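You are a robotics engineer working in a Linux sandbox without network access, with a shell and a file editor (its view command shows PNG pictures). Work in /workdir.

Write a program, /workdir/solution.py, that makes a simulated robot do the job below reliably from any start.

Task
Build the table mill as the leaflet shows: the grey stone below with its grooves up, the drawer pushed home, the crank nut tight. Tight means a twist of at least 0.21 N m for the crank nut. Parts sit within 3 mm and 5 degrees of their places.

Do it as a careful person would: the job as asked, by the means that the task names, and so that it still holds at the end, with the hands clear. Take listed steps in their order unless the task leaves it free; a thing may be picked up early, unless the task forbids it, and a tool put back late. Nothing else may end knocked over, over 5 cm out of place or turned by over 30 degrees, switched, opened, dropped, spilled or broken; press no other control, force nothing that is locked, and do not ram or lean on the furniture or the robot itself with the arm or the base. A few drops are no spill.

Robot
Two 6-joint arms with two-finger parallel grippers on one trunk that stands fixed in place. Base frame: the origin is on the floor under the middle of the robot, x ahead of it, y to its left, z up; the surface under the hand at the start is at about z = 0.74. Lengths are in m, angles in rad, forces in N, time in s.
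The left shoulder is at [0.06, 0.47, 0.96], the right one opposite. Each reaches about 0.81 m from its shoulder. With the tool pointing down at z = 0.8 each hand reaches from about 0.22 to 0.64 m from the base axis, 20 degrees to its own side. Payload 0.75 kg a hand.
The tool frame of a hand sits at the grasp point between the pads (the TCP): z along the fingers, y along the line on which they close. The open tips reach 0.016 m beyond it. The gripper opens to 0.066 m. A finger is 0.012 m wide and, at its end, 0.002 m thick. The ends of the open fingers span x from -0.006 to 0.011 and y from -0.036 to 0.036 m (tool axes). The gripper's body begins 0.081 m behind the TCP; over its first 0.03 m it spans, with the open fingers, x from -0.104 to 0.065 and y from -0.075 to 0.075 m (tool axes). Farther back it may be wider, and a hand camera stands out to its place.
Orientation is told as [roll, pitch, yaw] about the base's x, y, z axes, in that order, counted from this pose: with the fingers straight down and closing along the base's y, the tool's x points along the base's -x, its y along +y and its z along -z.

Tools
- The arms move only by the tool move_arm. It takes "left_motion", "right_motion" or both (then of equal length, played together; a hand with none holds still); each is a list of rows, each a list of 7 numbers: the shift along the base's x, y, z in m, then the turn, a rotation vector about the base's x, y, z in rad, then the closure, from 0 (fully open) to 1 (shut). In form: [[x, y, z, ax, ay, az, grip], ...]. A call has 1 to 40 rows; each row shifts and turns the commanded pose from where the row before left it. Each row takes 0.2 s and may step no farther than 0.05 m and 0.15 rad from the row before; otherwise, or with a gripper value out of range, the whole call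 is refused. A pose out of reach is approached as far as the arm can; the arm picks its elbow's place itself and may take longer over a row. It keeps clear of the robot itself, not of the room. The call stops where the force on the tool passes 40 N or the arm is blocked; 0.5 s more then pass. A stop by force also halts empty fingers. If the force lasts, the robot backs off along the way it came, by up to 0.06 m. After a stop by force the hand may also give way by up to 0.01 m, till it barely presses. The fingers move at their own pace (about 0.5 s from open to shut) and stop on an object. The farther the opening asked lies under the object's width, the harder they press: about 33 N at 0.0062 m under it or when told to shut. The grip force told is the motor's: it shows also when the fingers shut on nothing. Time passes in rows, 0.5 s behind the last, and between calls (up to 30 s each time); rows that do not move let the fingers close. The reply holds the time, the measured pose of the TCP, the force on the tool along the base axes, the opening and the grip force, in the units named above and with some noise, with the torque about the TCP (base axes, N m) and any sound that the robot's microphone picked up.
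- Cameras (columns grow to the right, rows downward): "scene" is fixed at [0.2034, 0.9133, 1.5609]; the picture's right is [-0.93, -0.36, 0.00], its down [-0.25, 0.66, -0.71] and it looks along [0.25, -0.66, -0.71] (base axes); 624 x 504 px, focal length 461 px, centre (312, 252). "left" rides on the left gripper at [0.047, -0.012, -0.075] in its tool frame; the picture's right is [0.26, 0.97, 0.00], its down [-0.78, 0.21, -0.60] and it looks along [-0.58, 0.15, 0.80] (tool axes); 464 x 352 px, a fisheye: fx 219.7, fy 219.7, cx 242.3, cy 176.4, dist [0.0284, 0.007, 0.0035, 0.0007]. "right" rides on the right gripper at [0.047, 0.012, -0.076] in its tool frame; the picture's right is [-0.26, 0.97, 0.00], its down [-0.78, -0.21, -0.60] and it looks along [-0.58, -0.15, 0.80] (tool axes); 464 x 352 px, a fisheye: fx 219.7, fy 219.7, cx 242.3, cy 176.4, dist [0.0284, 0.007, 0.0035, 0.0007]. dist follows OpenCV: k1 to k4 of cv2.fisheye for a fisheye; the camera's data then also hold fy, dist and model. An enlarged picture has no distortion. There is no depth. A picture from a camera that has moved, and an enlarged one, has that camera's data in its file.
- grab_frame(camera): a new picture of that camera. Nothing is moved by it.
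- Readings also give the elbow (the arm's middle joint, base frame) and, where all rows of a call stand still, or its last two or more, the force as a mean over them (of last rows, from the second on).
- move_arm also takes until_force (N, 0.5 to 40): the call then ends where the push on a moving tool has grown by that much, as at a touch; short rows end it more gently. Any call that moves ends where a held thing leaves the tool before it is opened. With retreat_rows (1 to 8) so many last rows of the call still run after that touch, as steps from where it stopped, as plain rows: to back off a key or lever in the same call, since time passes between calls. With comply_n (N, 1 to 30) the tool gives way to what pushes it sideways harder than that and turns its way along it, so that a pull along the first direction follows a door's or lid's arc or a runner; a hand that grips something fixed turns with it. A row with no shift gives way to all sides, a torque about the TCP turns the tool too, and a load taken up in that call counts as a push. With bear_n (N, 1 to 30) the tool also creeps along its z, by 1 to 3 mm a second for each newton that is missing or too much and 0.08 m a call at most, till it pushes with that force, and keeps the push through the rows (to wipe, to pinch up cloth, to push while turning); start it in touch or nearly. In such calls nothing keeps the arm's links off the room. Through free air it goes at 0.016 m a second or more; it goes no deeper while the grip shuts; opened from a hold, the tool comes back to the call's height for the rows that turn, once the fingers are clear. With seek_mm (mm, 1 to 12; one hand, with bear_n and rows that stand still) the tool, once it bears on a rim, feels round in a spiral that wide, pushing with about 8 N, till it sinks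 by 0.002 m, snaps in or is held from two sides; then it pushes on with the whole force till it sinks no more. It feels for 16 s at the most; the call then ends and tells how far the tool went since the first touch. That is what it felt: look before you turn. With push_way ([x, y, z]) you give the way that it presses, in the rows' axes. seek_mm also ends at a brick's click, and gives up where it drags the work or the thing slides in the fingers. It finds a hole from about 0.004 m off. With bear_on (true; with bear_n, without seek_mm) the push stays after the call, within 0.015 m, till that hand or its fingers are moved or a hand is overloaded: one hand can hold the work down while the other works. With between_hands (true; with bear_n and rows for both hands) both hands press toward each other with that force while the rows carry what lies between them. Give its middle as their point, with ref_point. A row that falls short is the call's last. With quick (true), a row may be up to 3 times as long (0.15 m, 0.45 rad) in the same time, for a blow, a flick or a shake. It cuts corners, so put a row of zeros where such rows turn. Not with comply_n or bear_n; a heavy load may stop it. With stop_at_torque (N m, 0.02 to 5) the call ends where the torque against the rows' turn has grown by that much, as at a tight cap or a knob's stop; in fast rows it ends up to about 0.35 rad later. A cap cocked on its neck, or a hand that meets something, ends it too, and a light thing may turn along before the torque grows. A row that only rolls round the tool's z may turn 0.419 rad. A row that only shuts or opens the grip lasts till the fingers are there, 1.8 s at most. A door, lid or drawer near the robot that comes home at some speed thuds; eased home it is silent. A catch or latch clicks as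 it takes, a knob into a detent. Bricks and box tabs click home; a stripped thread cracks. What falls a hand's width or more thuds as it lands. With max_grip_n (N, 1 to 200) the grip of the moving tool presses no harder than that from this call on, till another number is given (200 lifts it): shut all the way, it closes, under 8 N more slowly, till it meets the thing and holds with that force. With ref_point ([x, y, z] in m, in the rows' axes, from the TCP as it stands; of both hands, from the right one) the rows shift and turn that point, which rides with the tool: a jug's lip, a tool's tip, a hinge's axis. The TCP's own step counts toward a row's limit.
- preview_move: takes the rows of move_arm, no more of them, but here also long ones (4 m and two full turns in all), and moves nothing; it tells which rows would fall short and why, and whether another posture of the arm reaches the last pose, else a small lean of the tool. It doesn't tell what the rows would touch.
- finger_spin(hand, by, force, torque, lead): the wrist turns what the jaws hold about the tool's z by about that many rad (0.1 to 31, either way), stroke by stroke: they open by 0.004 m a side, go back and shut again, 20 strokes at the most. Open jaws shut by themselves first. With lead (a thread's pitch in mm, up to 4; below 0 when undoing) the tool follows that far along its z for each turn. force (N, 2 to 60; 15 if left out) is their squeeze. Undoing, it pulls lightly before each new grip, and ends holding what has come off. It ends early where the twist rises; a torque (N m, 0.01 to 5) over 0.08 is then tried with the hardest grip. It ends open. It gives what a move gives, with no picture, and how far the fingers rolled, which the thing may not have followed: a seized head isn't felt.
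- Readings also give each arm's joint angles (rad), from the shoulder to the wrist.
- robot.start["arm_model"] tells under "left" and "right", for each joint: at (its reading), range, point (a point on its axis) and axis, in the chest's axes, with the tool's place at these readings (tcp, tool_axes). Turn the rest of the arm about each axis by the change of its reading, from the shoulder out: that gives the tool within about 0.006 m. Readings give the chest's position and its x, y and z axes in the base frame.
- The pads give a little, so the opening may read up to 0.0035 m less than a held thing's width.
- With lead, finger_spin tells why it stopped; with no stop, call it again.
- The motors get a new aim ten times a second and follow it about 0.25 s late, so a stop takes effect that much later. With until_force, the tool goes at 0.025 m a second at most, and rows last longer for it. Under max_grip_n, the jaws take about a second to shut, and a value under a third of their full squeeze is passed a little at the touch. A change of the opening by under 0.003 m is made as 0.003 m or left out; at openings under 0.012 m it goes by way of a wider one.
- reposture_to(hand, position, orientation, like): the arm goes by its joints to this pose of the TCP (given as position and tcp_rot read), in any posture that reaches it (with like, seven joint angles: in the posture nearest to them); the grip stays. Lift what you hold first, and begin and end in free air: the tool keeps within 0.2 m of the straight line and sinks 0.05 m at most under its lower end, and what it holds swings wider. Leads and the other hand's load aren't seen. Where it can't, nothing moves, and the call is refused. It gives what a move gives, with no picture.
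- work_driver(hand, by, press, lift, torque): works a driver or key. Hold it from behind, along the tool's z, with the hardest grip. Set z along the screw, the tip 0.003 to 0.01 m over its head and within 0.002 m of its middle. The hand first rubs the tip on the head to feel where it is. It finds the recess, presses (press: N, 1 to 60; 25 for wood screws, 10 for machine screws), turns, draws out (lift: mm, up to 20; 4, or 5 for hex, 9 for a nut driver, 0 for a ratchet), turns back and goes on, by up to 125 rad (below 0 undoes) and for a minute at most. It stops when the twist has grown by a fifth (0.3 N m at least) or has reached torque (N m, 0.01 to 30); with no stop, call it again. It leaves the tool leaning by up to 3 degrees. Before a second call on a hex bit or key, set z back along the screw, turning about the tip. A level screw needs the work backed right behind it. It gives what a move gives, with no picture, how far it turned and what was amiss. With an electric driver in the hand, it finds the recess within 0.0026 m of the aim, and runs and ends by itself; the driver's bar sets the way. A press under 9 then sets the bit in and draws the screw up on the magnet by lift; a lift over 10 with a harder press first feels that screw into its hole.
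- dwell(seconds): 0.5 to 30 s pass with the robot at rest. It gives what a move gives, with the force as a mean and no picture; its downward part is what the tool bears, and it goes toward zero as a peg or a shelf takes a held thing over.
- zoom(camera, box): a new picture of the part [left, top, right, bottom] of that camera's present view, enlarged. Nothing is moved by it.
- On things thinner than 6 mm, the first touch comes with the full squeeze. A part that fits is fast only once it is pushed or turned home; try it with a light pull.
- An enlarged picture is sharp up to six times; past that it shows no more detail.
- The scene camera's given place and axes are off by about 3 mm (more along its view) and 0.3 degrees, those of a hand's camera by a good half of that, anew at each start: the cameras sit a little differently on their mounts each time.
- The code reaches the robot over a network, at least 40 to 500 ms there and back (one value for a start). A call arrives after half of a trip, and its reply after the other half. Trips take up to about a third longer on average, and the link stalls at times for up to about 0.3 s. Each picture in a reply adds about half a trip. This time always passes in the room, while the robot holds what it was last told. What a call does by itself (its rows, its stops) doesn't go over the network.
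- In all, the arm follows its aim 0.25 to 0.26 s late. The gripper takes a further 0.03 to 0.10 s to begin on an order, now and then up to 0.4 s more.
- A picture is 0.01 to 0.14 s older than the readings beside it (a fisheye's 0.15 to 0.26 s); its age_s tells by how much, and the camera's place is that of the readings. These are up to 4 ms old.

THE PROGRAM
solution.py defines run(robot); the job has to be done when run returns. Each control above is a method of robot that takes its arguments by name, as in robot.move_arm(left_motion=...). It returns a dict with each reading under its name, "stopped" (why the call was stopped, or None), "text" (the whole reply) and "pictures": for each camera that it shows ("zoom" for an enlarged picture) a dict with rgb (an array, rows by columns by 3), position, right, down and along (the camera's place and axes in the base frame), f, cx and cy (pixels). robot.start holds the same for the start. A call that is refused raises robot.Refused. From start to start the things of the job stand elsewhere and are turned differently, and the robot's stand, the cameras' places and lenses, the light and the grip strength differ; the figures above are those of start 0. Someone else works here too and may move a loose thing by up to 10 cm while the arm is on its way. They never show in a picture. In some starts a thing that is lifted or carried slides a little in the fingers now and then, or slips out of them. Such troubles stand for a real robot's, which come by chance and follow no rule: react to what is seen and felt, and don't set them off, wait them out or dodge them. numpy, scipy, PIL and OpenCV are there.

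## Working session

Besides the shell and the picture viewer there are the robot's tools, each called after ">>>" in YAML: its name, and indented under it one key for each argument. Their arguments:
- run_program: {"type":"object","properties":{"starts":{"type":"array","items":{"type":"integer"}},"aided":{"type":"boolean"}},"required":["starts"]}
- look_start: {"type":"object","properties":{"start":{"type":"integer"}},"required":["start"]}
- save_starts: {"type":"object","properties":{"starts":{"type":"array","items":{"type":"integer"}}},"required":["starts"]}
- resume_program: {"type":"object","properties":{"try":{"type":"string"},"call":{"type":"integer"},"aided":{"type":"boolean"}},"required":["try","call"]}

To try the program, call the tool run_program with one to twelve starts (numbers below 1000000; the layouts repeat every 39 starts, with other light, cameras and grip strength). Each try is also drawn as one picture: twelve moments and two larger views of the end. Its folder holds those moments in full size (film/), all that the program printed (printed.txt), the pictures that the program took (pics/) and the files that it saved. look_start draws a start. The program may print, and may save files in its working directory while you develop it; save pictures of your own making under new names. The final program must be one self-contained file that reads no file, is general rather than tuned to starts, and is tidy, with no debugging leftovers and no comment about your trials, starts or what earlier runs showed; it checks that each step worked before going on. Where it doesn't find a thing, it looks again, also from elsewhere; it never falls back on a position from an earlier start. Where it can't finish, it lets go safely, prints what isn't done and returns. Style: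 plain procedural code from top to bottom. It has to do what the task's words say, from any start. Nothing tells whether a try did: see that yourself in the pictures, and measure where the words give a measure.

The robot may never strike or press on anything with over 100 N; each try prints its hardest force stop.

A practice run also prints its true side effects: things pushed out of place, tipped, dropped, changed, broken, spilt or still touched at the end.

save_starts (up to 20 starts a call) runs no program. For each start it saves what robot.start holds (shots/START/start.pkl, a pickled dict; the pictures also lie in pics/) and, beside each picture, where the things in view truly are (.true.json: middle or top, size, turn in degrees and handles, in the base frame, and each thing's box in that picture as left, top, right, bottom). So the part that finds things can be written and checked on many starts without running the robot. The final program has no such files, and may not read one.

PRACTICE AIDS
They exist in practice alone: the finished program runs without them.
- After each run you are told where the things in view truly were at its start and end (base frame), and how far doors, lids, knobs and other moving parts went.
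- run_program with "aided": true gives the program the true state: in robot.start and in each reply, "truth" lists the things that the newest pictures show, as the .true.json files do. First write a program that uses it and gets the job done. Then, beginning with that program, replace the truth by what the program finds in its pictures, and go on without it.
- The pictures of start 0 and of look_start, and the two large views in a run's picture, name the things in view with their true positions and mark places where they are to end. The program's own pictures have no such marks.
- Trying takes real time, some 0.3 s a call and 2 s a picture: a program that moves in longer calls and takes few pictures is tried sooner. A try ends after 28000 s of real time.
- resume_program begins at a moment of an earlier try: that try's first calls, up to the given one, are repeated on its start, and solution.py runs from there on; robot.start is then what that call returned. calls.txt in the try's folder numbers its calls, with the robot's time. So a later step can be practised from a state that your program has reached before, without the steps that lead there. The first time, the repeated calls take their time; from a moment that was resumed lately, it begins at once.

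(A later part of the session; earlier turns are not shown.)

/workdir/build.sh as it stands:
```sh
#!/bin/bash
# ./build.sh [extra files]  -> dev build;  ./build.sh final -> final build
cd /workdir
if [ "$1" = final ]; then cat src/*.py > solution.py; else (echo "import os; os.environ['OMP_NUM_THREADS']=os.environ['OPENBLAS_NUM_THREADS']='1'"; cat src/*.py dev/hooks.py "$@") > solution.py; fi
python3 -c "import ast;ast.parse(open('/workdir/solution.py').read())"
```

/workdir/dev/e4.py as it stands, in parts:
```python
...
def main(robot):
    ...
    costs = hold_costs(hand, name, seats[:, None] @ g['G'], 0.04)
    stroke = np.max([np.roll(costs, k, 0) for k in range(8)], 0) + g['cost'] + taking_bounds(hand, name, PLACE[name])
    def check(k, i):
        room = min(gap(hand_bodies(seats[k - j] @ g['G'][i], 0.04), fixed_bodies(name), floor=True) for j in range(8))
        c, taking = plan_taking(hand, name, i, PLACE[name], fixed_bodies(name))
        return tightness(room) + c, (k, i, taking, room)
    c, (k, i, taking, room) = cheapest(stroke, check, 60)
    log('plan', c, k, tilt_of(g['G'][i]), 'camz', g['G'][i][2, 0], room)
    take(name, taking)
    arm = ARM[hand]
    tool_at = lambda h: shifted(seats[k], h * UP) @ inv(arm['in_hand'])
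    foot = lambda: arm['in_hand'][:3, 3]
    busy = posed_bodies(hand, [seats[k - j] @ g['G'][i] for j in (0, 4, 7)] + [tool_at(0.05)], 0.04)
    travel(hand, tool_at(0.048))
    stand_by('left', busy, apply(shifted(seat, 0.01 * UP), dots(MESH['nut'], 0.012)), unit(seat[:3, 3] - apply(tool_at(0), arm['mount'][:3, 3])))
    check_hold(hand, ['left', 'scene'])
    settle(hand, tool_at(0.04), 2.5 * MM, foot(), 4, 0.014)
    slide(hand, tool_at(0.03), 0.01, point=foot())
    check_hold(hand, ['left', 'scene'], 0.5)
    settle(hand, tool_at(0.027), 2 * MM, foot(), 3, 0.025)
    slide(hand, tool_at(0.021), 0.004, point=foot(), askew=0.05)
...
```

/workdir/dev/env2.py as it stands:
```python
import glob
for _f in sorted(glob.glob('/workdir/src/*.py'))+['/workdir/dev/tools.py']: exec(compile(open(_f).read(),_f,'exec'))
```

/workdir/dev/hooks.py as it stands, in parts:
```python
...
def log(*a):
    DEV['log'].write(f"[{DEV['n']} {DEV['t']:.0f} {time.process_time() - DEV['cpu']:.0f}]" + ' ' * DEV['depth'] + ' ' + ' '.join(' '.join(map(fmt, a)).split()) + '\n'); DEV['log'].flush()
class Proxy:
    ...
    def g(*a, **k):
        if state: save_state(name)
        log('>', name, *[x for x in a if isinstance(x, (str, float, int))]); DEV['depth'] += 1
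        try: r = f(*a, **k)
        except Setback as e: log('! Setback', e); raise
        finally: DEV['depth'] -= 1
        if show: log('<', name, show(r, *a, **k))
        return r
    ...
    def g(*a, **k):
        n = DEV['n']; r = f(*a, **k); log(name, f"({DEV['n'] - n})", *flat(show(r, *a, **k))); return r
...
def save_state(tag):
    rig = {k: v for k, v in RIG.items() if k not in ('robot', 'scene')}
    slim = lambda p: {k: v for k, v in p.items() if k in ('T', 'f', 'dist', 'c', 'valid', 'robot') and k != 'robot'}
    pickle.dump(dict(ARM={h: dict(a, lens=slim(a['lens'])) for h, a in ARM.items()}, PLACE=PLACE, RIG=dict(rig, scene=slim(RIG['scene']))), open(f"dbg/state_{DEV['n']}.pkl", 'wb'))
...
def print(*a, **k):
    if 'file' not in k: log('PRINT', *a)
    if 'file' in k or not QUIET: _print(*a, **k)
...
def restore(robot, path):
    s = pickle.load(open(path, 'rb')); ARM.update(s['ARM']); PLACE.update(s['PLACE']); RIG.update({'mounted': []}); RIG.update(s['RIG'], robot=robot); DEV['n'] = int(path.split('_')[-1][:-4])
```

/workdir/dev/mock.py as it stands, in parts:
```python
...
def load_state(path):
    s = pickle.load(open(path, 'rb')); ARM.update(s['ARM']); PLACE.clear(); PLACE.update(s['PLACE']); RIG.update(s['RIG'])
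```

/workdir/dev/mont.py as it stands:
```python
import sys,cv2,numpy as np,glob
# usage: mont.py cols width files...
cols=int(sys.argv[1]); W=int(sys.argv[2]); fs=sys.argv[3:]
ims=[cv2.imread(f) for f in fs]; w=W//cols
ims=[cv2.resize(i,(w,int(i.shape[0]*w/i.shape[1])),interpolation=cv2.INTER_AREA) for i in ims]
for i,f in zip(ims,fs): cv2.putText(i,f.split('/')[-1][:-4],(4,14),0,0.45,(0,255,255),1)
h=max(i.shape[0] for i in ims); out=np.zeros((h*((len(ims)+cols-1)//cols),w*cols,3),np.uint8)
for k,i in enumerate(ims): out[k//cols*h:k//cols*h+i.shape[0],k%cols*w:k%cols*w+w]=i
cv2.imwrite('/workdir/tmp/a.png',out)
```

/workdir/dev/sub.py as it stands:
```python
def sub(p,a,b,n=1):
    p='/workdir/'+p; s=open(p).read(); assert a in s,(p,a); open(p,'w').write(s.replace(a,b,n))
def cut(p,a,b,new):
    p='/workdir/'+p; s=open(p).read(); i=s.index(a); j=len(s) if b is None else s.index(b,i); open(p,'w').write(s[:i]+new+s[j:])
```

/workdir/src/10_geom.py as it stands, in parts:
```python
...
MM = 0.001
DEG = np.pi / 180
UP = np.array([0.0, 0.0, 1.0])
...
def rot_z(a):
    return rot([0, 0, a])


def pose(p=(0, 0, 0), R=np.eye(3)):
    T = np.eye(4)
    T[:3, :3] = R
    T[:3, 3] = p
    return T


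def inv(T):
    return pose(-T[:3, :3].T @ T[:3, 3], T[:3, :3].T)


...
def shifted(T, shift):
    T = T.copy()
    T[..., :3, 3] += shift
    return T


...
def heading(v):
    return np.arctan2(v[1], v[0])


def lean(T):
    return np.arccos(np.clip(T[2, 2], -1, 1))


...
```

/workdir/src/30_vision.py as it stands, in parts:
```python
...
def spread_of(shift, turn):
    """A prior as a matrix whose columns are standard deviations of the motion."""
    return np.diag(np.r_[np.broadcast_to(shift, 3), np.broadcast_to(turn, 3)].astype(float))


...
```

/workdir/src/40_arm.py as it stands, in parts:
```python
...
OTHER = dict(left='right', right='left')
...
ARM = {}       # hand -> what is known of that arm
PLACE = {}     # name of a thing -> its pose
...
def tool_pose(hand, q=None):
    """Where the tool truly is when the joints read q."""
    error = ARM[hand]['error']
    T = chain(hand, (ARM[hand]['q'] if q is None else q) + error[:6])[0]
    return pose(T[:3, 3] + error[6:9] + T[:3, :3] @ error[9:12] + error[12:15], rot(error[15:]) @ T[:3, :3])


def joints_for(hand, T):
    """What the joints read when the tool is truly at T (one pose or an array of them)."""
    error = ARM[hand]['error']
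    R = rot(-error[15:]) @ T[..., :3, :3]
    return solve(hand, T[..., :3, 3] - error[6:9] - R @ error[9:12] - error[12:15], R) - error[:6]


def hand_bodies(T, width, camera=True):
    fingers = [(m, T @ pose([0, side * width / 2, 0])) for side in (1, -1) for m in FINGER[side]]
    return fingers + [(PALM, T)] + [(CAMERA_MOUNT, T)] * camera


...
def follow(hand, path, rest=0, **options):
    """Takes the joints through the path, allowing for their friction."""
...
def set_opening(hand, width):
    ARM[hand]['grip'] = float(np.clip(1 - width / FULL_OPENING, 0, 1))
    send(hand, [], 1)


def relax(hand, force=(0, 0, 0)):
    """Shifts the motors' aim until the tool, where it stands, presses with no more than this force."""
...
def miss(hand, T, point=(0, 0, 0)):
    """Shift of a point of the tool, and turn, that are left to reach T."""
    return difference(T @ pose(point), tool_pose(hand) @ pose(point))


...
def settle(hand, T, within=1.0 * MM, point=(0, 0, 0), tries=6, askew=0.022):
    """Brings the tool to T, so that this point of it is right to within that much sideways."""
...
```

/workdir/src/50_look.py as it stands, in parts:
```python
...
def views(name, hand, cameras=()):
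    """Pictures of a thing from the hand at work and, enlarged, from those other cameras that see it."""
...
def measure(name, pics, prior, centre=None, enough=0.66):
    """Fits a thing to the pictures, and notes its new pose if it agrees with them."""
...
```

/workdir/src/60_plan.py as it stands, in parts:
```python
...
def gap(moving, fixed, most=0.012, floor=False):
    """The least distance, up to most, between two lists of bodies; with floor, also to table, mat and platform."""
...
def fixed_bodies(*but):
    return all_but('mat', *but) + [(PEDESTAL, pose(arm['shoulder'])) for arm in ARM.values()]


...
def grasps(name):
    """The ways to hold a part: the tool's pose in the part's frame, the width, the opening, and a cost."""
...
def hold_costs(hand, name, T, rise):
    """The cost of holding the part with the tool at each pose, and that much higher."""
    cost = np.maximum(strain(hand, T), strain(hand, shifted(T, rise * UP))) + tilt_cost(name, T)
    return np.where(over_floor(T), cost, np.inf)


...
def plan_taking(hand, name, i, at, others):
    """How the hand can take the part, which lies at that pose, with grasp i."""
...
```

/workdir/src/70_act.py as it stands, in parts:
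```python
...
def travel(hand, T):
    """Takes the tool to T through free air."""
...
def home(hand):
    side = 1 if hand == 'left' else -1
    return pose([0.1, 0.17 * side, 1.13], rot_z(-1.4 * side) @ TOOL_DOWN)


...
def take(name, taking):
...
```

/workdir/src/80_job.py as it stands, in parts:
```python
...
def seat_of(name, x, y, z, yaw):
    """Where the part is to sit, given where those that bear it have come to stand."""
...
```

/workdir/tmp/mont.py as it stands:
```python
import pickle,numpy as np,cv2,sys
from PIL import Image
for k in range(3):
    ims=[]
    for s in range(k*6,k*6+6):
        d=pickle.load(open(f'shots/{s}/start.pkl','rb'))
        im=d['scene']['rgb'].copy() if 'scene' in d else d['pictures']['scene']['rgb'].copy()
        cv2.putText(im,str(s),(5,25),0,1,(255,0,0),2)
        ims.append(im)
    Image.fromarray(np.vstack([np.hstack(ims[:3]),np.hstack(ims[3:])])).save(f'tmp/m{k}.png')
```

>>> resume_program:
  try: "025_start0"
  call: 1098

```text
start 0: the program ran to its end; ended at 1545 s after 1 calls; force stops 0; side effects: none; picture: runs/026_start0/film.png
truly, at the start (base frame, m): flour drawer middle [0.305, -0.043, 0.768], turned 116.0 degrees; bed stone middle [0.597, 0.356, 0.764], turned -52.0 degrees; mill spindle middle [0.35, 0.52, 0.784], turned -90.0 degrees; iron rynd middle [0.296, 0.436, 0.759], turned 98.0 degrees; runner stone middle [0.424, 0.34, 0.767], turned 158.0 degrees; stone case middle [0.54, 0.53, 0.789], turned -103.0 degrees; brass damsel middle [0.393, 0.47, 0.779], turned 149.0 degrees; turned leg middle [0.35, -0.165, 0.817], turned -90.0 degrees; turned leg middle [0.35, -0.215, 0.817], turned -90.0 degrees; turned leg middle [0.35, -0.265, 0.817], turned -90.0 degrees;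 turned leg middle [0.35, -0.315, 0.817], turned -90.0 degrees; hopper frame middle [0.521, -0.32, 0.758], turned 8.0 degrees; mill hopper middle [0.627, -0.109, 0.788], turned -151.0 degrees; hopper lid middle [0.455, -0.075, 0.767], turned -90.0 degrees; crank handle middle [0.292, 0.558, 0.775], turned 65.0 degrees; crank nut middle [0.36, 0.025, 0.761], turned -90.0 degrees
truly, at the end (base frame, m): flour drawer middle [0.468, 0.156, 0.776], turned -90.0 degrees; runner stone middle [0.529, 0.154, 0.853], turned -129.0 degrees; stone case middle [0.526, 0.154, 0.849], turned -90.0 degrees; brass damsel middle [0.528, 0.154, 0.877], turned 25.0 degrees; turned leg middle [0.594, 0.087, 0.862], turned -45.0 degrees; turned leg middle [0.594, 0.223, 0.862], turned -106.0 degrees; turned leg middle [0.458, 0.087, 0.862], turned 16.0 degrees; turned leg middle [0.458, 0.223, 0.862], turned -17.0 degrees; hopper frame middle [0.526, 0.154, 0.918], turned 90.0 degrees; mill hopper middle [0.527, 0.154, 0.946], turned 1.0 degrees; hopper lid middle [0.528, 0.153, 0.99], turned -89.0 degrees; crank handle middle [0.526, 0.006, 0.841], turned -90.0 degrees; crank nut middle [0.36, 0.025, 0.761], turned -90.0 degrees; mill frame middle [0.49, 0.11, 0.801], turned -90.0 degrees; mill parts board middle [0.455, 0.11, 0.758], turned -90.0 degrees
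: (main if 'main' in globals() else _run)(Proxy(robot))
         ~~~~~~~~~~~~~~~~~~~~~~~~~~~~~~~~~~~~~~~^^^^^^^^^^^^^^
  File "solution.py", line 1916, in main
    c, (k, i, taking, room) = cheapest(stroke, check, 60)
       ^^^^^^^^^^^^^^^^^^^^
TypeError: cannot unpack non-iterable NoneType object
```

```bash
cd /workdir && export OMP_NUM_THREADS=1 OPENBLAS_NUM_THREADS=1 && cat > tmp/d4.py <<'EOF'
exec(open('dev/mock.py').read())
load_state('runs/025_start0/dbg/state_1098.pkl')
name='nut'; g=grasps(name); seat=seat_of(name,0,-140,80,0)
A=np.arange(-180,180,10)
seats = seat @ np.array([pose(R=rot_z(a * DEG)) for a in A])
for hand in ('right','left'):
  for i,G in enumerate(g['G']):
    if G[0,2]<0: continue
    c=hold_costs(hand,name,seats@G,.02)
    ok=np.nonzero(c<np.inf)[0]
    if len(ok): print(hand[0],round(np.degrees(np.arccos(-G[2,2]))),'camz',G[2,0].round(2),'w',round(g['width'][i]*1e3,1),' '.join(f"{A[k]}:{c[k]:.0f}/{gap(hand_bodies(seats[k]@G,.036),fixed_bodies(name),floor=True)*1e3:.0f}" for k in ok))
EOF
python3 tmp/d4.py
```

```text
r 105 camz -0.97 w 27.1 20:14/-2 70:14/-1
r 98 camz -0.99 w 27.1 10:9/2 20:10/4 70:10/-1 80:9/3
r 90 camz -1.0 w 27.1 0:8/3 10:6/4 20:7/5 70:7/-1 80:6/3 90:7/7
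r 82 camz -0.99 w 27.1 0:5/5 10:4/5 20:5/6 30:9/2 70:5/-1 80:4/3 90:5/7
r 82 camz 0.99 w 27.1 0:6/-3 10:4/-3 20:5/-3 30:8/-3 70:5/-3 80:4/-3 90:5/-3
r 75 camz -0.97 w 27.1 0:4/3 10:3/5 20:4/6 30:7/2 60:7/-2 70:4/-1 80:3/4 90:4/7 100:7/4
r 75 camz 0.97 w 27.1 0:4/5 10:3/6 20:4/7 30:6/2 60:6/-2 70:4/-2 80:3/4 90:4/8
r 68 camz -0.92 w 27.0 -10:7/-3 0:3/-3 10:2/5 20:3/5 30:4/1 60:5/-1 70:3/-1 80:2/3 90:3/6 100:6/4
r 68 camz 0.92 w 27.0 0:3/-1 10:2/7 20:3/7 30:4/1 60:4/-1 70:3/-1 80:2/4 90:3/8 100:6/5
r 60 camz -0.87 w 27.0 -10:7/-3 0:2/-3 10:2/-2 20:2/5 30:3/1 60:4/-1 70:2/-1 80:2/3 90:2/6 100:5/5
r 60 camz 0.87 w 27.0 -10:7/-3 0:2/-3 10:2/2 20:2/6 30:3/1 40:9/-1 60:3/-2 70:2/-1 80:2/4 90:2/8 100:5/5
r 52 camz -0.79 w 27.0 -10:8/-3 0:2/-3 10:1/-1 20:1/5 30:2/1 60:3/-1 70:2/-1 80:1/4 90:2/6 100:5/5
r 52 camz 0.79 w 27.0 -10:7/-2 0:2/-3 10:1/-3 20:2/6 30:3/2 60:3/-2 70:2/-1 80:1/3 90:2/7 100:5/5
r 45 camz -0.71 w 27.1 0:2/-3 10:1/-1 20:1/4 30:1/2 40:2/-1 50:2/-1 60:1/-1 70:1/-1 80:1/4 90:2/6
r 45 camz 0.71 w 27.1 0:2/-3 10:1/-1 20:1/5 30:2/2 40:4/-1 50:5/-1 60:2/-1 70:1/-1 80:1/3 90:2/7 100:7/5
r 38 camz -0.61 w 27.0 0:5/-3 10:2/-1 20:1/4 30:1/2 40:1/-0 50:1/1 60:1/2 70:1/3 80:1/6 90:4/6
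r 38 camz 0.61 w 27.0 0:4/-3 10:2/-2 20:1/3 30:1/2 40:5/-1 60:1/-2 70:1/0 80:1/7 90:3/7
r 30 camz -0.5 w 27.0 10:6/-2 20:2/2 30:1/4 40:1/3 50:1/6 60:1/7 70:2/7 80:5/7
r 30 camz 0.5 w 27.0 10:4/-1 20:2/3 30:2/3 60:2/3 70:2/6 80:3/7
r 23 camz 0.38 w 27.0 30:8/4 60:7/7
l 105 camz -0.97 w 27.1 -80:11/-3 -70:13/-3 -20:11/-3 -10:10/-3
l 98 camz -0.99 w 27.1 -90:9/-3 -80:8/-3 -70:10/-3 -20:9/-3 -10:7/-3 0:8/1
l 90 camz -1.0 w 27.1 -90:6/-3 -80:6/-3 -70:8/-3 -20:7/-2 -10:5/1 0:5/3
l 82 camz -0.99 w 27.1 -100:7/-2 -90:4/-2 -80:4/-2 -70:6/-2 -30:10/-2 -20:5/-1 -10:4/-2 0:4/5 10:5/5
l 82 camz 0.99 w 27.1 -100:7/-3 -90:4/-3 -80:4/-3 -70:5/-3 -30:7/-3 -20:4/-3 -10:4/-3 0:4/-3 10:6/-3
l 75 camz -0.97 w 27.1 -100:4/-2 -90:3/-2 -80:3/-2 -70:4/-2 -60:8/-2 -30:7/-2 -20:4/-2 -10:3/-3 0:3/3 10:4/5
l 75 camz 0.97 w 27.1 -100:5/-3 -90:3/-3 -80:3/-3 -70:4/-3 -60:7/-3 -30:6/-3 -20:3/-3 -10:3/-3 0:3/5 10:4/6
l 68 camz -0.92 w 27.0 -100:3/-3 -90:2/-3 -80:2/-3 -70:3/-2 -60:5/-3 -30:5/-3 -20:3/-3 -10:2/-3 0:2/-3 10:3/5
l 68 camz 0.92 w 27.0 -100:3/-3 -90:2/-3 -80:2/-3 -70:3/-3 -60:5/-3 -30:4/-1 -20:3/-3 -10:2/-3 0:2/-1 10:3/7
l 60 camz -0.87 w 27.0 -100:3/-3 -90:2/-2 -80:2/-2 -70:2/-3 -60:3/-3 -30:4/-3 -20:2/-3 -10:2/-3 0:2/-3 10:2/-2 20:8/5
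l 60 camz 0.87 w 27.0 -100:3/-3 -90:2/-3 -80:2/-3 -70:2/-3 -60:3/-3 -30:3/-3 -20:2/-3 -10:2/-3 0:2/-3 10:2/2 20:8/6
l 52 camz -0.79 w 27.0 -100:2/-3 -90:1/-3 -80:1/-3 -70:2/-3 -60:3/-2 -30:3/-3 -20:2/-2 -10:1/-3 0:1/-3 10:2/-1 20:8/5
l 52 camz 0.79 w 27.0 -100:2/-2 -90:1/-3 -80:1/-3 -70:2/-3 -60:3/-3 -30:3/-3 -20:2/-3 -10:1/-2 0:1/-3 10:2/-3 20:8/6
l 45 camz -0.71 w 27.1 -100:2/-2 -90:1/-3 -80:1/-3 -70:1/-3 -60:1/-2 -50:3/-2 -40:3/-3 -30:2/-3 -20:1/-2 -10:1/-3 0:1/-3 10:2/-1
l 45 camz 0.71 w 27.1 -100:2/-3 -90:1/-3 -80:1/-2 -70:1/-3 -60:2/-2 -50:4/-3 -40:5/-2 -30:2/-3 -20:1/-3 -10:1/-3 0:1/-3 10:2/-1
l 38 camz -0.61 w 27.0 -100:4/-2 -90:1/-3 -80:1/-3 -70:1/-2 -60:1/-3 -50:1/-2 -40:1/-2 -30:1/-3 -20:1/-2 -10:1/-2 0:1/-3 10:3/-1
l 38 camz 0.61 w 27.0 -100:3/-3 -90:1/-3 -80:1/-3 -70:1/-2 -60:1/-3 -50:5/-3 -30:1/-3 -20:1/-3 -10:1/-3 0:1/-3 10:3/-2
l 30 camz -0.5 w 27.0 -90:3/-2 -80:1/-3 -70:1/-3 -60:1/-2 -50:1/-2 -40:1/-2 -30:1/-1 -20:1/-3 -10:1/-3 0:2/-2
l 30 camz 0.5 w 27.0 -90:2/-3 -80:1/-3 -70:1/-3 -60:2/-3 -30:2/-3 -20:1/-3 -10:1/-3 0:2/-3
l 23 camz -0.38 w 27.0 -80:4/-2 -70:2/-2 -60:1/-2 -50:1/-2 -40:1/-2 -30:1/-2 -20:2/-2 -10:4/-3
l 23 camz 0.38 w 27.0 -80:3/-3 -70:2/-3 -60:3/-3 -30:3/-3 -20:2/-3 -10:3/-3
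```

```bash
cd /workdir && export OMP_NUM_THREADS=1 OPENBLAS_NUM_THREADS=1 && python3 - <<'EOF'
exec(open('dev/sub.py').read())
cut('dev/e4.py',"    seats = seat @","    take(name, taking)","""    seats = seat @ np.array([pose(R=rot_z(a * DEG)) for a in range(0, 360, 5)]); k = 16
    travel('left', home('left'))
    g = grasps(name); hand = 'right'
    i = [i for i, G in enumerate(g['G']) if G[0, 2] > 0 and abs(G[2, 0] + 0.5) < 0.02 and G[2, 2] < 0][0]
    c, taking = plan_taking(hand, name, i, PLACE[name], fixed_bodies(name))
    log('plan', c)
""")
sub('dev/e4.py',"    arm = ARM[hand]\n","    arm = ARM[hand]\n    seats = seats @ pose(R=rot_z(-heading(taking['G'][:3, 2])))\n")
sub('dev/e4.py',"[seats[k - j] @ g['G'][i] for j in (0, 4, 7)]","[seats[k - j] @ taking['G'] for j in (0, 4, 9)]")
EOF
./build.sh dev/e4.py; cat > tmp/d4.py <<'EOF'
exec(open('dev/mock.py').read())
load_state('runs/025_start0/dbg/state_1098.pkl')
name='nut'; g=grasps(name)
i = [i for i, G in enumerate(g['G']) if G[0, 2] > 0 and abs(G[2, 0] + 0.5) < 0.02 and G[2, 2] < 0][0]
print(plan_taking('right', name, i, PLACE[name], fixed_bodies(name)))
EOF
python3 tmp/d4.py
```

```text
(np.float64(1.490630213778711), {'hand': 'right', 'G': array([[-0.433 , -0.866 ,  0.25  , -0.0017],
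       [-0.75  ,  0.5   ,  0.433 , -0.0029],
       [-0.5   ,  0.    , -0.866 ,  0.0238],
       [ 0.    ,  0.    ,  0.    ,  1.    ]]), 'width': np.float64(0.0269742876064271), 'opening': np.float64(0.0409742876064271), 'away': array([ 0.    , -0.0115,  0.0435])})
```

>>> resume_program:
  try: "025_start0"
  call: 1098

```text
start 0: the program ran to its end; ended at 1602 s after 45 calls; force stops 0; side effects: quern nut is still touched; picture: runs/027_start0/film.png
truly, at the start (base frame, m): flour drawer middle [0.305, -0.043, 0.768], turned 116.0 degrees; bed stone middle [0.597, 0.356, 0.764], turned -52.0 degrees; mill spindle middle [0.35, 0.52, 0.784], turned -90.0 degrees; iron rynd middle [0.296, 0.436, 0.759], turned 98.0 degrees; runner stone middle [0.424, 0.34, 0.767], turned 158.0 degrees; stone case middle [0.54, 0.53, 0.789], turned -103.0 degrees; brass damsel middle [0.393, 0.47, 0.779], turned 149.0 degrees; turned leg middle [0.35, -0.165, 0.817], turned -90.0 degrees; turned leg middle [0.35, -0.215, 0.817], turned -90.0 degrees; turned leg middle [0.35, -0.265, 0.817], turned -90.0 degrees; turned leg middle [0.35, -0.315, 0.817], turned -90.0 degrees; hopper frame middle [0.521, -0.32, 0.758], turned 8.0 degrees; mill hopper middle [0.627, -0.109, 0.788], turned -151.0 degrees; hopper lid middle [0.455, -0.075, 0.767], turned -90.0 degrees; crank handle middle [0.292, 0.558, 0.775], turned 65.0 degrees; crank nut middle [0.36, 0.025, 0.761], turned -90.0 degrees
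truly, at the end (base frame, m): flour drawer middle [0.467, 0.156, 0.776], turned -90.0 degrees; stone case middle [0.526, 0.154, 0.849], turned -90.0 degrees; brass damsel middle [0.528, 0.154, 0.877], turned 25.0 degrees; turned leg middle [0.593, 0.087, 0.862], turned -45.0 degrees; turned leg middle [0.594, 0.222, 0.862], turned -106.0 degrees; turned leg middle [0.458, 0.087, 0.862], turned 16.0 degrees; turned leg middle [0.458, 0.223, 0.862], turned -17.0 degrees; hopper frame middle [0.526, 0.154, 0.918], turned 90.0 degrees; mill hopper middle [0.527, 0.153, 0.946], turned 0.0 degrees; hopper lid middle [0.527, 0.153, 0.99], turned -90.0 degrees; crank handle middle [0.525, 0.006, 0.841], turned -90.0 degrees; crank nut middle [0.525, 0.015, 0.848], turned -100.0 degrees; mill frame middle [0.49, 0.11, 0.801], turned -90.0 degrees; mill parts board middle [0.455, 0.11, 0.758], turned -90.0 degrees
```

```bash
cd /workdir && tail -22 runs/027_start0/log.txt | cut -c1-170; ls runs/027_start0/dbg | tail -8; python3 dev/mont.py 3 1500 $(ls runs/027_start0/dbg/*nut*.jpg | tail -6)
```

```text
[1119 1577 4] travel (1) left [-0.5 -4 6.1 -1.7 -18.2 -4.8]
[1120 1577 4] calibrate right True score 0.60/700 [0.2 0.2 0.4 -0.2 -1.4 1.7] r [0.1 0.1 0.3 -0.4 -1.4 1.6]
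[1121 1577 5] calibrate left True score 0.50/197 [-1.9 -0.6 0.2 0.4 -1.4 2.6] r [-1.9 -0.6 0.2 0.4 -1.5 2.4]
[1121 1577 6] measure nut True score 0.65 r:0.59/141 l:0.73/118 moved [0.1 0 0 2.3 7.4 1.3]
[1123 1582 6] settle (2) right [0.6 0 0.5 -0.7 -4.9 4.5]
[1124 1583 6] slide (1) right left -1.8 [1.2 0.2 1.9 -0.6 -3.4 5.1] [11.3 10.4 -2.4]
[1125 1583 6] calibrate right True score 0.58/700 [0.1 -0.1 0.2 -0.8 -1.6 0.2] r [0.2 0 0.4 -1.1 -2.4 1.1]
[1126 1583 6] calibrate left True score 0.48/208 [-0.2 0 0.4 -0.2 -0.6 1] r [-1.9 -0.6 0.6 0.2 -1.9 3.2]
[1126 1583 6] measure nut True score 0.67 r:0.61/136 l:0.73/125 moved [-0.1 0.2 -0.1 -0.3 -0.2 1.6]
[1126 1583 6] settle (0) right [1.8 -0.4 -1.5 0.6 -2.9 2.9]
[1130 1589 6] slide (4) right left -2.2 [1.9 -0.4 2.8 -7.8 1.4 -5.2] [15.4 14.4 -0.2]
[1134 1594 6] settle (4) right [0.4 0.4 -0.4 -6.4 5 -0.7]
[1135 1594 6] calibrate right True score 0.58/628 [-0.2 0.4 0.2 -2.4 -0.3 0] r [-0.1 0.4 0.4 -2.8 -1.4 0.6]
[1136 1594 6] calibrate left True score 0.47/207 [-0.3 -0.2 0.1 0.3 0.4 0.8] r [-2 -0.7 0.6 0.4 -1.2 3.5]
[1136 1594 8] measure nut True score 0.64 r:0.61/139 l:0.68/126 moved [0 -0.2 0.2 -1.2 -1.3 7.7]
[1136 1594 8] NUT above True [-1 -139.7 100.9] yaw 20.6 lean 0.4 w 25.2 [-0.5 -1.7 -1.6 -1 3 10]
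[1141 1601 8] slide (5) right left 7.7 [0 0.4 -7.7 -12.9 10.7 5.9] [10.5 6.8 6.7]
[1142 1601 8] calibrate right True score 0.55/640 [0.3 0.3 0.2 -2.7 -0.8 0.7] r [0.2 0.5 0.5 -4.3 -1.6 1]
[1143 1601 8] calibrate left True score 0.51/205 [0 -0.2 0.2 -0.1 -0.2 0.8] r [-1.9 -0.8 0.7 0.3 -1.4 4]
[1143 1601 9] measure nut True score 0.60 r:0.55/138 l:0.64/106 moved [-0.2 -0.3 0.1 -12.3 10.6 15.9]
[1143 1601 9] NUT down True [-0.3 -139.8 88.1] yaw 20.7 lean 0.1 w 25.2 [10.5 6.8 6.7 -31 37 4]
[1143 1601 9] END
1126_nut_left.jpg
1126_nut_right.jpg
1136_nut_left.jpg
1136_nut_right.jpg
1143_nut_left.jpg
1143_nut_right.jpg
state_1099.pkl
state_1143.pkl
```

View /workdir/tmp/a.png

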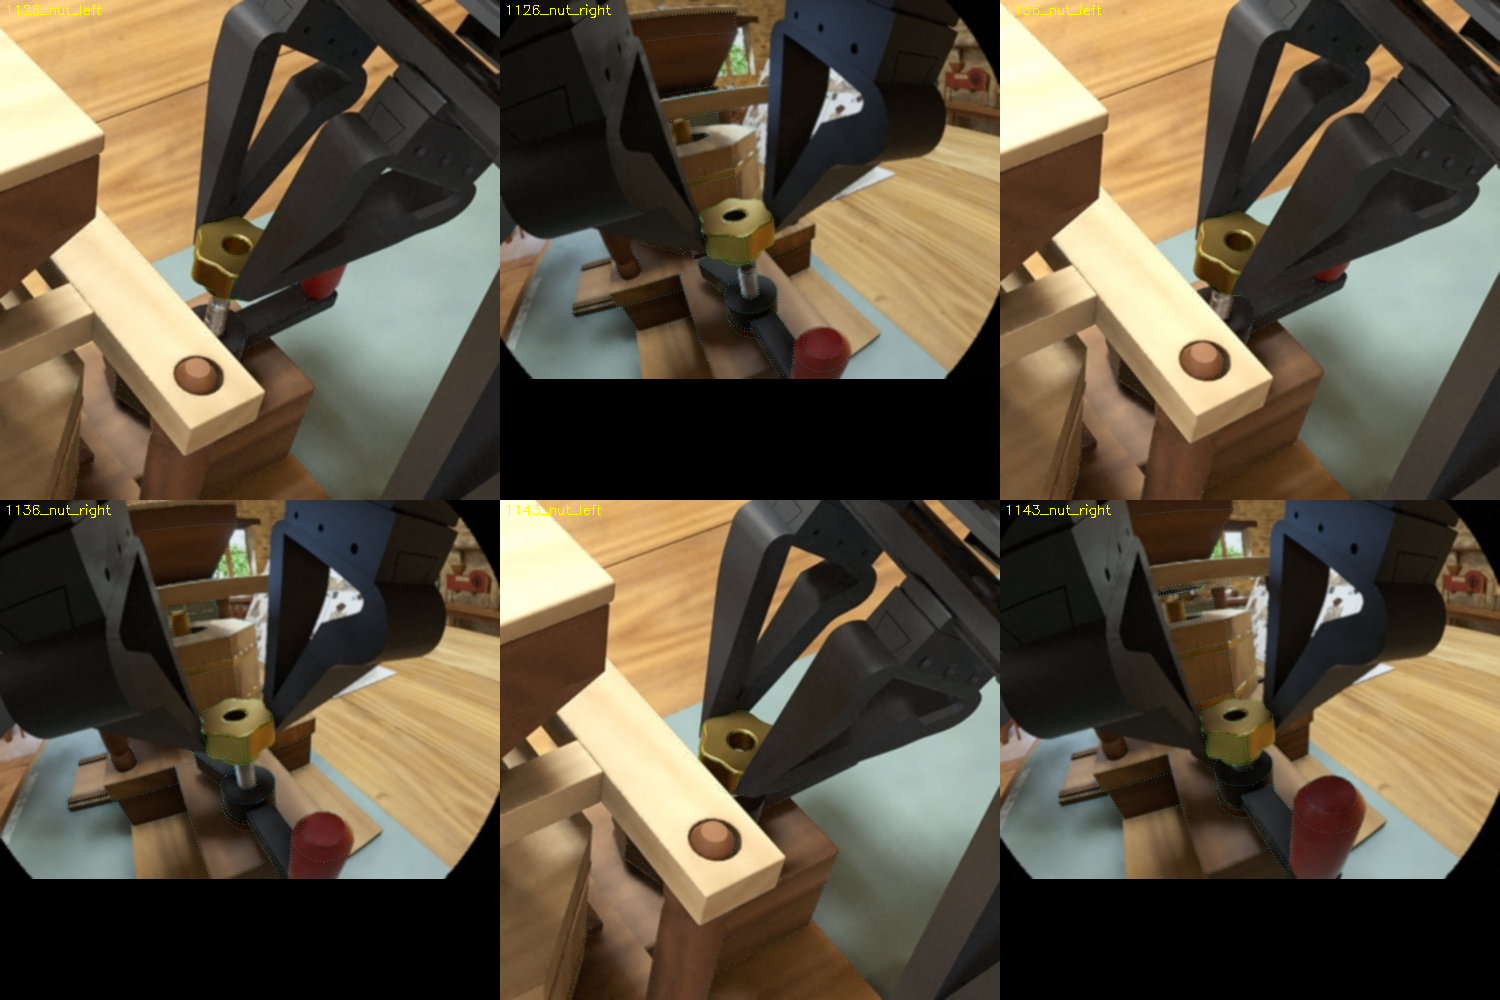

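```bash
cd /workdir && cat > dev/e4.py <<'EOF'
def show(tag, hand):
    cams = [OTHER[hand], 'scene']
    ok = measure('nut', views('nut', hand, cams), spread_of([0.5 * MM, 0.5 * MM, 1 * MM], [0.01, 0.01, 0.15]))
    X = inv(PLACE['base']) @ PLACE['nut']
    log('NUT', tag, ok, X[:3, 3] * 1e3, 'yaw', round(np.degrees(heading(X[:3, 0])), 1), 'lean', round(np.degrees(lean(X)), 1), 'w', round(ARM[hand]['width'] * 1e3, 1), ARM[hand]['wrench'] * [1, 1, 1, 100, 100, 100])
def main(robot):
    restore(robot, '/workdir/runs/027_start0/dbg/state_1143.pkl')
    hand = 'right'; arm = ARM[hand]; G = inv(arm['in_hand']); point = arm['in_hand'][:3, 3]
    relax(hand)
    arm['held'] = None
    stud = PLACE['base'] @ pose([0, -0.14, 0])
    G = pose(R=rot_z(-heading(G[:3, 2]))) @ G
    def tool(a): return shifted(stud @ pose(R=rot_z(a * DEG)), UP * (PLACE['nut'][2, 3] - stud[2, 3])) @ G
    def arc(a, b, n, **o):
        follow(hand, [joints_for(hand, tool(x)) for x in np.linspace(a, b, n + 1)[1:]], 1, **o)
        log('arc', b, miss(hand, tool(b), point) * 1e3, arm['wrench'] * [1, 1, 1, 100, 100, 100], round(arm['width'] * 1e3, 1))
    for k in range(10):
        set_opening(hand, 0.024)
        arc(80, 35, 7)
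        PLACE['nut'] = PLACE['nut'] @ pose(R=rot_z(-45 * DEG))
        set_opening(hand, 0.039)
        arc(35, 80, 7)
        show(k, hand)
        settle(hand, tool(80), 1.2 * MM, point, 2, 0.04)
EOF
./build.sh dev/e4.py
```

```text
(no output)
```

>>> resume_program:
  try: "027_start0"
  call: 1143

```text
start 0: the program ran to its end; ended at 1706 s after 78 calls; force stops 0; side effects: none; picture: runs/028_start0/film.png
truly, at the start (base frame, m): flour drawer middle [0.305, -0.043, 0.768], turned 116.0 degrees; bed stone middle [0.597, 0.356, 0.764], turned -52.0 degrees; mill spindle middle [0.35, 0.52, 0.784], turned -90.0 degrees; iron rynd middle [0.296, 0.436, 0.759], turned 98.0 degrees; runner stone middle [0.424, 0.34, 0.767], turned 158.0 degrees; stone case middle [0.54, 0.53, 0.789], turned -103.0 degrees; brass damsel middle [0.393, 0.47, 0.779], turned 149.0 degrees; turned leg middle [0.35, -0.165, 0.817], turned -90.0 degrees; turned leg middle [0.35, -0.215, 0.817], turned -90.0 degrees; turned leg middle [0.35, -0.265, 0.817], turned -90.0 degrees; turned leg middle [0.35, -0.315, 0.817], turned -90.0 degrees; hopper frame middle [0.521, -0.32, 0.758], turned 8.0 degrees; mill hopper middle [0.627, -0.109, 0.788], turned -151.0 degrees; hopper lid middle [0.455, -0.075, 0.767], turned -90.0 degrees; crank handle middle [0.292, 0.558, 0.775], turned 65.0 degrees; crank nut middle [0.36, 0.025, 0.761], turned -90.0 degrees
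truly, at the end (base frame, m): flour drawer middle [0.468, 0.156, 0.776], turned -90.0 degrees; stone case middle [0.526, 0.154, 0.849], turned -90.0 degrees; brass damsel middle [0.528, 0.154, 0.877], turned 25.0 degrees; turned leg middle [0.594, 0.087, 0.862], turned -45.0 degrees; turned leg middle [0.594, 0.223, 0.862], turned -106.0 degrees; turned leg middle [0.458, 0.087, 0.862], turned 16.0 degrees; turned leg middle [0.458, 0.222, 0.862], turned -17.0 degrees; hopper frame middle [0.526, 0.154, 0.918], turned 90.0 degrees; mill hopper middle [0.527, 0.153, 0.946], turned 1.0 degrees; hopper lid middle [0.528, 0.153, 0.99], turned -89.0 degrees; crank handle middle [0.526, 0.006, 0.841], turned -90.0 degrees; crank nut middle [0.526, 0.015, 0.846], turned 39.0 degrees; mill frame middle [0.491, 0.11, 0.801], turned -90.0 degrees; mill parts board middle [0.455, 0.11, 0.758], turned -90.0 degrees
```

```bash
cd /workdir && grep -E "arc|NUT|settle|set_op|Trace|REPLY" runs/028_start0/log.txt | cut -c1-150
```

```text
[1146 1606 0] set_opening (1) right 24.0 -> 25.6
[1147 1608 0] arc 35 [-1.6 -0.9 1.4 -21.5 18.9 -14.2] [-5.8 -9.3 -1.1 19 2 16] 25.6
[1148 1609 0] set_opening (1) right 39.0 -> 38.9
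[1149 1611 0] arc 80 [4.1 1.6 0.6 10.9 -27.9 -0.3] [-15.2 -12.9 0.5 -3 -7 -12] 38.9
[1151 1611 1] NUT 0 True [0.1 -139.6 88] yaw -21.6 lean 0.3 w 38.9 [-15.2 -12.9 0.5 -3 -7 -12]
[1152 1614 1] settle (1) right [0.5 -0.1 -0.1 18.1 -24.9 -13.5]
[1153 1615 1] set_opening (1) right 24.0 -> 28.1
[1154 1617 1] arc 35 [-2.3 -2 0.1 -28.5 29.2 -24.3] [2.4 0.4 -3.4 17 -10 15] 25.9
[1155 1618 1] set_opening (1) right 39.0 -> 38.9
[1156 1621 1] arc 80 [3.6 2.5 -1.4 6.7 -20.4 0.4] [-13.2 -11.3 -0.2 1 -4 -12] 38.9
[1158 1621 1] NUT 1 True [0 -139.8 87.9] yaw -81.0 lean 0.4 w 38.9 [-13.2 -11.3 -0.2 1 -4 -12]
[1159 1623 1] settle (1) right [0 -0.3 0.9 12.5 -16.7 -12.7]
[1160 1624 1] set_opening (1) right 24.0 -> 28.4
[1161 1627 1] arc 35 [-2.9 -2.2 0.8 -24.9 22.8 -13.9] [5.5 6 -1.6 -1 11 12] 25.6
[1162 1628 1] set_opening (1) right 39.0 -> 38.9
[1163 1630 1] arc 80 [4.4 0.6 -2.3 11.6 -21.6 -7.7] [-5.1 -2.8 2.1 -14 7 -8] 38.9
[1165 1630 1] NUT 2 True [0 -139.9 87.6] yaw -140.1 lean 0.5 w 38.9 [-5.1 -2.8 2.1 -14 7 -8]
[1166 1632 1] settle (1) right [0.5 0.8 1.5 14.9 -20.6 -7.1]
[1167 1634 1] set_opening (1) right 24.0 -> 28.4
[1168 1637 1] arc 35 [-2.5 -2 1.6 -23.7 17.4 -19.6] [3.9 2.7 -2.3 -6 12 8] 25.6
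[1169 1638 1] set_opening (1) right 39.0 -> 38.5
[1170 1640 1] arc 80 [4.7 2 -2.8 15.7 -22.9 -6.1] [-13.7 -11.1 1.3 0 -5 -13] 38.9
[1172 1640 2] NUT 3 True [-0.1 -140 87.4] yaw 159.1 lean 0.5 w 38.9 [-13.7 -11.1 1.3 0 -5 -13]
[1174 1644 2] settle (2) right [0.9 0.5 2.1 17.2 -23.5 -11.3]
[1175 1645 2] set_opening (1) right 24.0 -> 28.1
[1176 1648 2] arc 35 [-2.4 -2.2 1.1 -23.6 17.4 -14.7] [-2.2 -4.9 -2.8 14 6 15] 25.6
[1177 1649 2] set_opening (1) right 39.0 -> 38.5
[1178 1651 2] arc 80 [4.4 0.4 -4.8 11.8 -21.5 -10.9] [-14.2 -11.4 -0.2 1 -5 -12] 38.5
[1180 1651 2] NUT 4 True [-0.2 -139.9 87.2] yaw 98.4 lean 0.5 w 38.5 [-14.2 -11.4 -0.2 1 -5 -12]
[1182 1655 2] settle (2) right [-1.5 1 0.4 12.6 -14.8 -9.6]
[1183 1656 2] set_opening (1) right 24.0 -> 25.9
[1184 1658 2] arc 35 [-2.2 -1.7 0 -26 18 -17.6] [2.5 0.6 -2.1 9 1 10] 25.6
[1185 1659 2] set_opening (1) right 39.0 -> 38.9
[1186 1662 2] arc 80 [4.8 3.4 1 17.9 -31.8 -3.9] [-14.4 -11.8 0.1 -4 -6 -12] 38.9
[1188 1662 3] NUT 5 True [-0.1 -139.8 87] yaw 39.1 lean 0.4 w 38.9 [-14.4 -11.8 0.1 -4 -6 -12]
[1190 1665 3] settle (2) right [1.1 0.1 3.8 19 -30.4 -19.1]
[1191 1666 3] set_opening (1) right 24.0 -> 28.1
[1192 1669 3] arc 35 [-1.1 -1 4.8 -16.8 7.4 -8.9] [-4.5 -6.9 -5.7 7 -1 10] 25.6
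[1193 1670 3] set_opening (1) right 39.0 -> 38.5
[1194 1672 3] arc 80 [2.7 0.8 -8.6 4.6 -14.6 -6] [-6.9 -4.4 -0.2 -10 8 -11] 38.5
[1196 1672 3] NUT 6 True [-0.1 -139.9 86.7] yaw -21.2 lean 0.4 w 38.5 [-6.9 -4.4 -0.2 -10 8 -11]
[1198 1675 3] settle (2) right [0.4 -0.7 2.2 5.9 -12.2 -5.9]
[1199 1677 3] set_opening (1) right 24.0 -> 28.1
[1200 1679 3] arc 35 [-2.5 -2.1 2.7 -26 15.4 -17.7] [6 5.9 -1.5 -7 18 7] 25.6
[1201 1680 3] set_opening (1) right 39.0 -> 38.5
[1202 1682 3] arc 80 [3.7 0.9 -5.9 6.8 -23.5 -9.2] [-12.6 -10.4 1.1 -7 0 -6] 38.5
[1204 1682 3] NUT 7 True [-0.1 -139.8 86.5] yaw -81.5 lean 0.4 w 38.5 [-12.6 -10.4 1.1 -7 0 -6]
[1206 1686 3] settle (2) right [-0.4 -0.3 0.8 3.5 -19.1 -8.9]
[1207 1688 3] set_opening (1) right 24.0 -> 28.1
[1208 1690 3] arc 35 [-2.3 -2.1 1.1 -22 18.5 -18.5] [0.7 -0.4 -2.8 2 12 11] 25.6
[1209 1691 3] set_opening (1) right 39.0 -> 38.9
[1210 1693 3] arc 80 [3.6 2.2 -2.1 12 -24.1 -4.8] [-14 -11.4 -0.2 0 -6 -8] 38.9
[1212 1693 4] NUT 8 True [-0.1 -139.8 86.3] yaw -140.1 lean 0.5 w 38.9 [-14 -11.4 -0.2 0 -6 -8]
[1213 1696 4] settle (1) right [-0.2 0.7 0.9 14.9 -21.4 -9.4]
[1214 1697 4] set_opening (1) right 24.0 -> 25.6
[1215 1700 4] arc 35 [-2 -1.6 0.9 -11 18.8 -18.6] [3.7 2.3 -2.9 11 4 9] 25.9
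[1216 1701 4] set_opening (1) right 39.0 -> 38.9
[1217 1703 4] arc 80 [3.9 3.7 -2.8 14.3 -22.6 -0.5] [-7.8 -6 0.4 -5 3 -11] 38.9
[1219 1703 4] NUT 9 True [-0.1 -139.8 86.1] yaw 159.3 lean 0.4 w 38.9 [-7.8 -6 0.4 -5 3 -11]
[1221 1706 4] settle (2) right [-0.6 1 1.3 21.2 -22.5 -4.9]
```

```bash
cd /workdir && cat > dev/e4.py <<'EOF'
def show(tag, hand):
    ok = measure('nut', views('nut', hand), spread_of([0.5 * MM, 0.5 * MM, 1 * MM], [0.01, 0.01, 0.25]), enough=0)
    X = inv(PLACE['base']) @ PLACE['nut']
    log('NUT', tag, ok, X[:3, 3] * 1e3, 'yaw', round(np.degrees(heading(X[:3, 0])), 1))
def main(robot):
    G = inv(pickle.load(open('/workdir/runs/027_start0/dbg/state_1143.pkl', 'rb'))['ARM']['right']['in_hand'])
    restore(robot, '/workdir/runs/028_start0/dbg/state_1221.pkl')
    hand = 'right'; arm = ARM[hand]; point = inv(G)[:3, 3]
    stud = PLACE['base'] @ pose([0, -0.14, 0])
    G = pose(R=rot_z(-heading(G[:3, 2]))) @ G
    def tool(a): return shifted(stud @ pose(R=rot_z(a * DEG)), UP * (PLACE['nut'][2, 3] - stud[2, 3])) @ G
    bias = {35: np.zeros(6), 80: np.zeros(6)}
    def arc(a, b, n, **o):
        s = np.linspace(0, 1, n + 1)[1:]
        follow(hand, [joints_for(hand, tool(a + (b - a) * x)) + x * bias[b] for x in s], 1, **o)
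        bias[b] += 0.6 * (joints_for(hand, tool(b)) - arm['q'])
        log('arc', b, miss(hand, tool(b), point) * 1e3, arm['wrench'] * [1, 1, 1, 100, 100, 100], round(arm['width'] * 1e3, 1))
    for k in range(36):
        set_opening(hand, 0.024)
        save_state('x')
        try: arc(80, 35, 8, stop_at_torque=0.25)
        except Setback as e:
            log('STOP', e, arm['wrench'] * [1, 1, 1, 100, 100, 100], np.degrees(heading(tool_pose(hand)[:3, 2]))); show(k, hand); break
        PLACE['nut'] = PLACE['nut'] @ pose(R=rot_z(-60 * DEG))
        set_opening(hand, 0.039)
        arc(35, 80, 6)
        if k % 2: show(k, hand)
EOF
./build.sh dev/e4.py
```

```text
(no output)
```

>>> resume_program:
  try: "028_start0"
  call: 1221

```text
start 0: the program ran to its end; ended at 1923 s after 124 calls; force stops 0; side effects: quern nut is still touched; picture: runs/029_start0/film.png
truly, at the start (base frame, m): flour drawer middle [0.305, -0.043, 0.768], turned 116.0 degrees; bed stone middle [0.597, 0.356, 0.764], turned -52.0 degrees; mill spindle middle [0.35, 0.52, 0.784], turned -90.0 degrees; iron rynd middle [0.296, 0.436, 0.759], turned 98.0 degrees; runner stone middle [0.424, 0.34, 0.767], turned 158.0 degrees; stone case middle [0.54, 0.53, 0.789], turned -103.0 degrees; brass damsel middle [0.393, 0.47, 0.779], turned 149.0 degrees; turned leg middle [0.35, -0.165, 0.817], turned -90.0 degrees; turned leg middle [0.35, -0.215, 0.817], turned -90.0 degrees; turned leg middle [0.35, -0.265, 0.817], turned -90.0 degrees; turned leg middle [0.35, -0.315, 0.817], turned -90.0 degrees; hopper frame middle [0.521, -0.32, 0.758], turned 8.0 degrees; mill hopper middle [0.627, -0.109, 0.788], turned -151.0 degrees; hopper lid middle [0.455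, -0.075, 0.767], turned -90.0 degrees; crank handle middle [0.292, 0.558, 0.775], turned 65.0 degrees; crank nut middle [0.36, 0.025, 0.761], turned -90.0 degrees
truly, at the end (base frame, m): flour drawer middle [0.467, 0.154, 0.776], turned -91.0 degrees; stone case middle [0.526, 0.151, 0.849], turned -91.0 degrees; brass damsel middle [0.528, 0.152, 0.877], turned 25.0 degrees; turned leg middle [0.593, 0.084, 0.862], turned -46.0 degrees; turned leg middle [0.594, 0.22, 0.862], turned -106.0 degrees; turned leg middle [0.457, 0.085, 0.862], turned 16.0 degrees; turned leg middle [0.458, 0.22, 0.862], turned -17.0 degrees; hopper frame middle [0.526, 0.152, 0.918], turned 90.0 degrees; mill hopper middle [0.526, 0.151, 0.946], turned 0.0 degrees; hopper lid middle [0.527, 0.151, 0.99], turned -90.0 degrees; crank handle middle [0.525, 0.004, 0.841], turned -90.0 degrees; crank nut middle [0.525, 0.012, 0.841], turned -125.0 degrees; mill frame middle [0.49, 0.107, 0.801], turned -90.0 degrees; mill parts board middle [0.455, 0.11, 0.758], turned -90.0 degrees
```

```bash
cd /workdir && grep -E "arc|NUT|Trace|REPLY|STOP" runs/029_start0/log.txt | cut -c1-190 | (head -14; echo ...; tail -24)
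```

```text
[1223 1712 0] arc 35 [-2.5 -1.9 1.2 -26.5 24.1 -16.1] [6.1 5.7 -2.2 -3 11 6] 25.6
[1225 1715 0] arc 80 [3.3 0.5 -3.8 10.1 -16.2 2.9] [-14.7 -11.9 0.9 5 -6 -11] 38.5
[1227 1719 0] arc 35 [-0.2 -0.5 -3.1 -4.2 4.3 1.7] [-8.7 -12.2 0.1 19 5 14] 25.6
[1229 1723 0] arc 80 [2.4 2.6 4 9.5 -17.6 -9.6] [-13.2 -10.6 -0.6 0 -5 -14] 38.9
[1230 1723 1] NUT 1 True [0 -140.2 85.9] yaw 38.1
[1232 1728 1] arc 35 [0.8 -0.1 3.6 -2.6 0.7 -6.8] [-1.6 -4 -3 8 0 13] 25.6
[1234 1731 1] arc 80 [0.9 -1.1 -3.4 -0.2 -5.3 -8.3] [-14.5 -12.3 0.2 0 -7 -8] 38.5
[1236 1735 1] arc 35 [-1.2 -1.8 -4.2 -1.1 15 -6.5] [-2.9 -5.4 -2.8 26 -2 14] 25.9
[1238 1738 1] arc 80 [1.6 0.5 2.2 3.9 -4.8 -6.1] [-14.6 -11.8 0.5 -2 -4 -11] 38.9
[1239 1738 1] NUT 3 True [-0.1 -140.5 85.6] yaw -82.0
[1241 1743 1] arc 35 [1.2 0.4 0.6 2.5 4.1 10.1] [-2.8 -5.5 -2.9 24 -8 9] 25.6
[1243 1746 1] arc 80 [-1.9 1 0.2 -1.2 3.4 2.4] [-11.2 -10.1 0.9 -9 -2 -10] 38.9
[1245 1750 1] arc 35 [-0.7 -1.2 -0.3 -8.2 5.2 -6.6] [0.5 0.5 -2.7 11 2 11] 25.9
[1247 1753 1] arc 80 [-0.8 2 3.4 0.1 -4.5 3.1] [-13.1 -11.7 0.1 -3 -3 -11] 38.9
...
```

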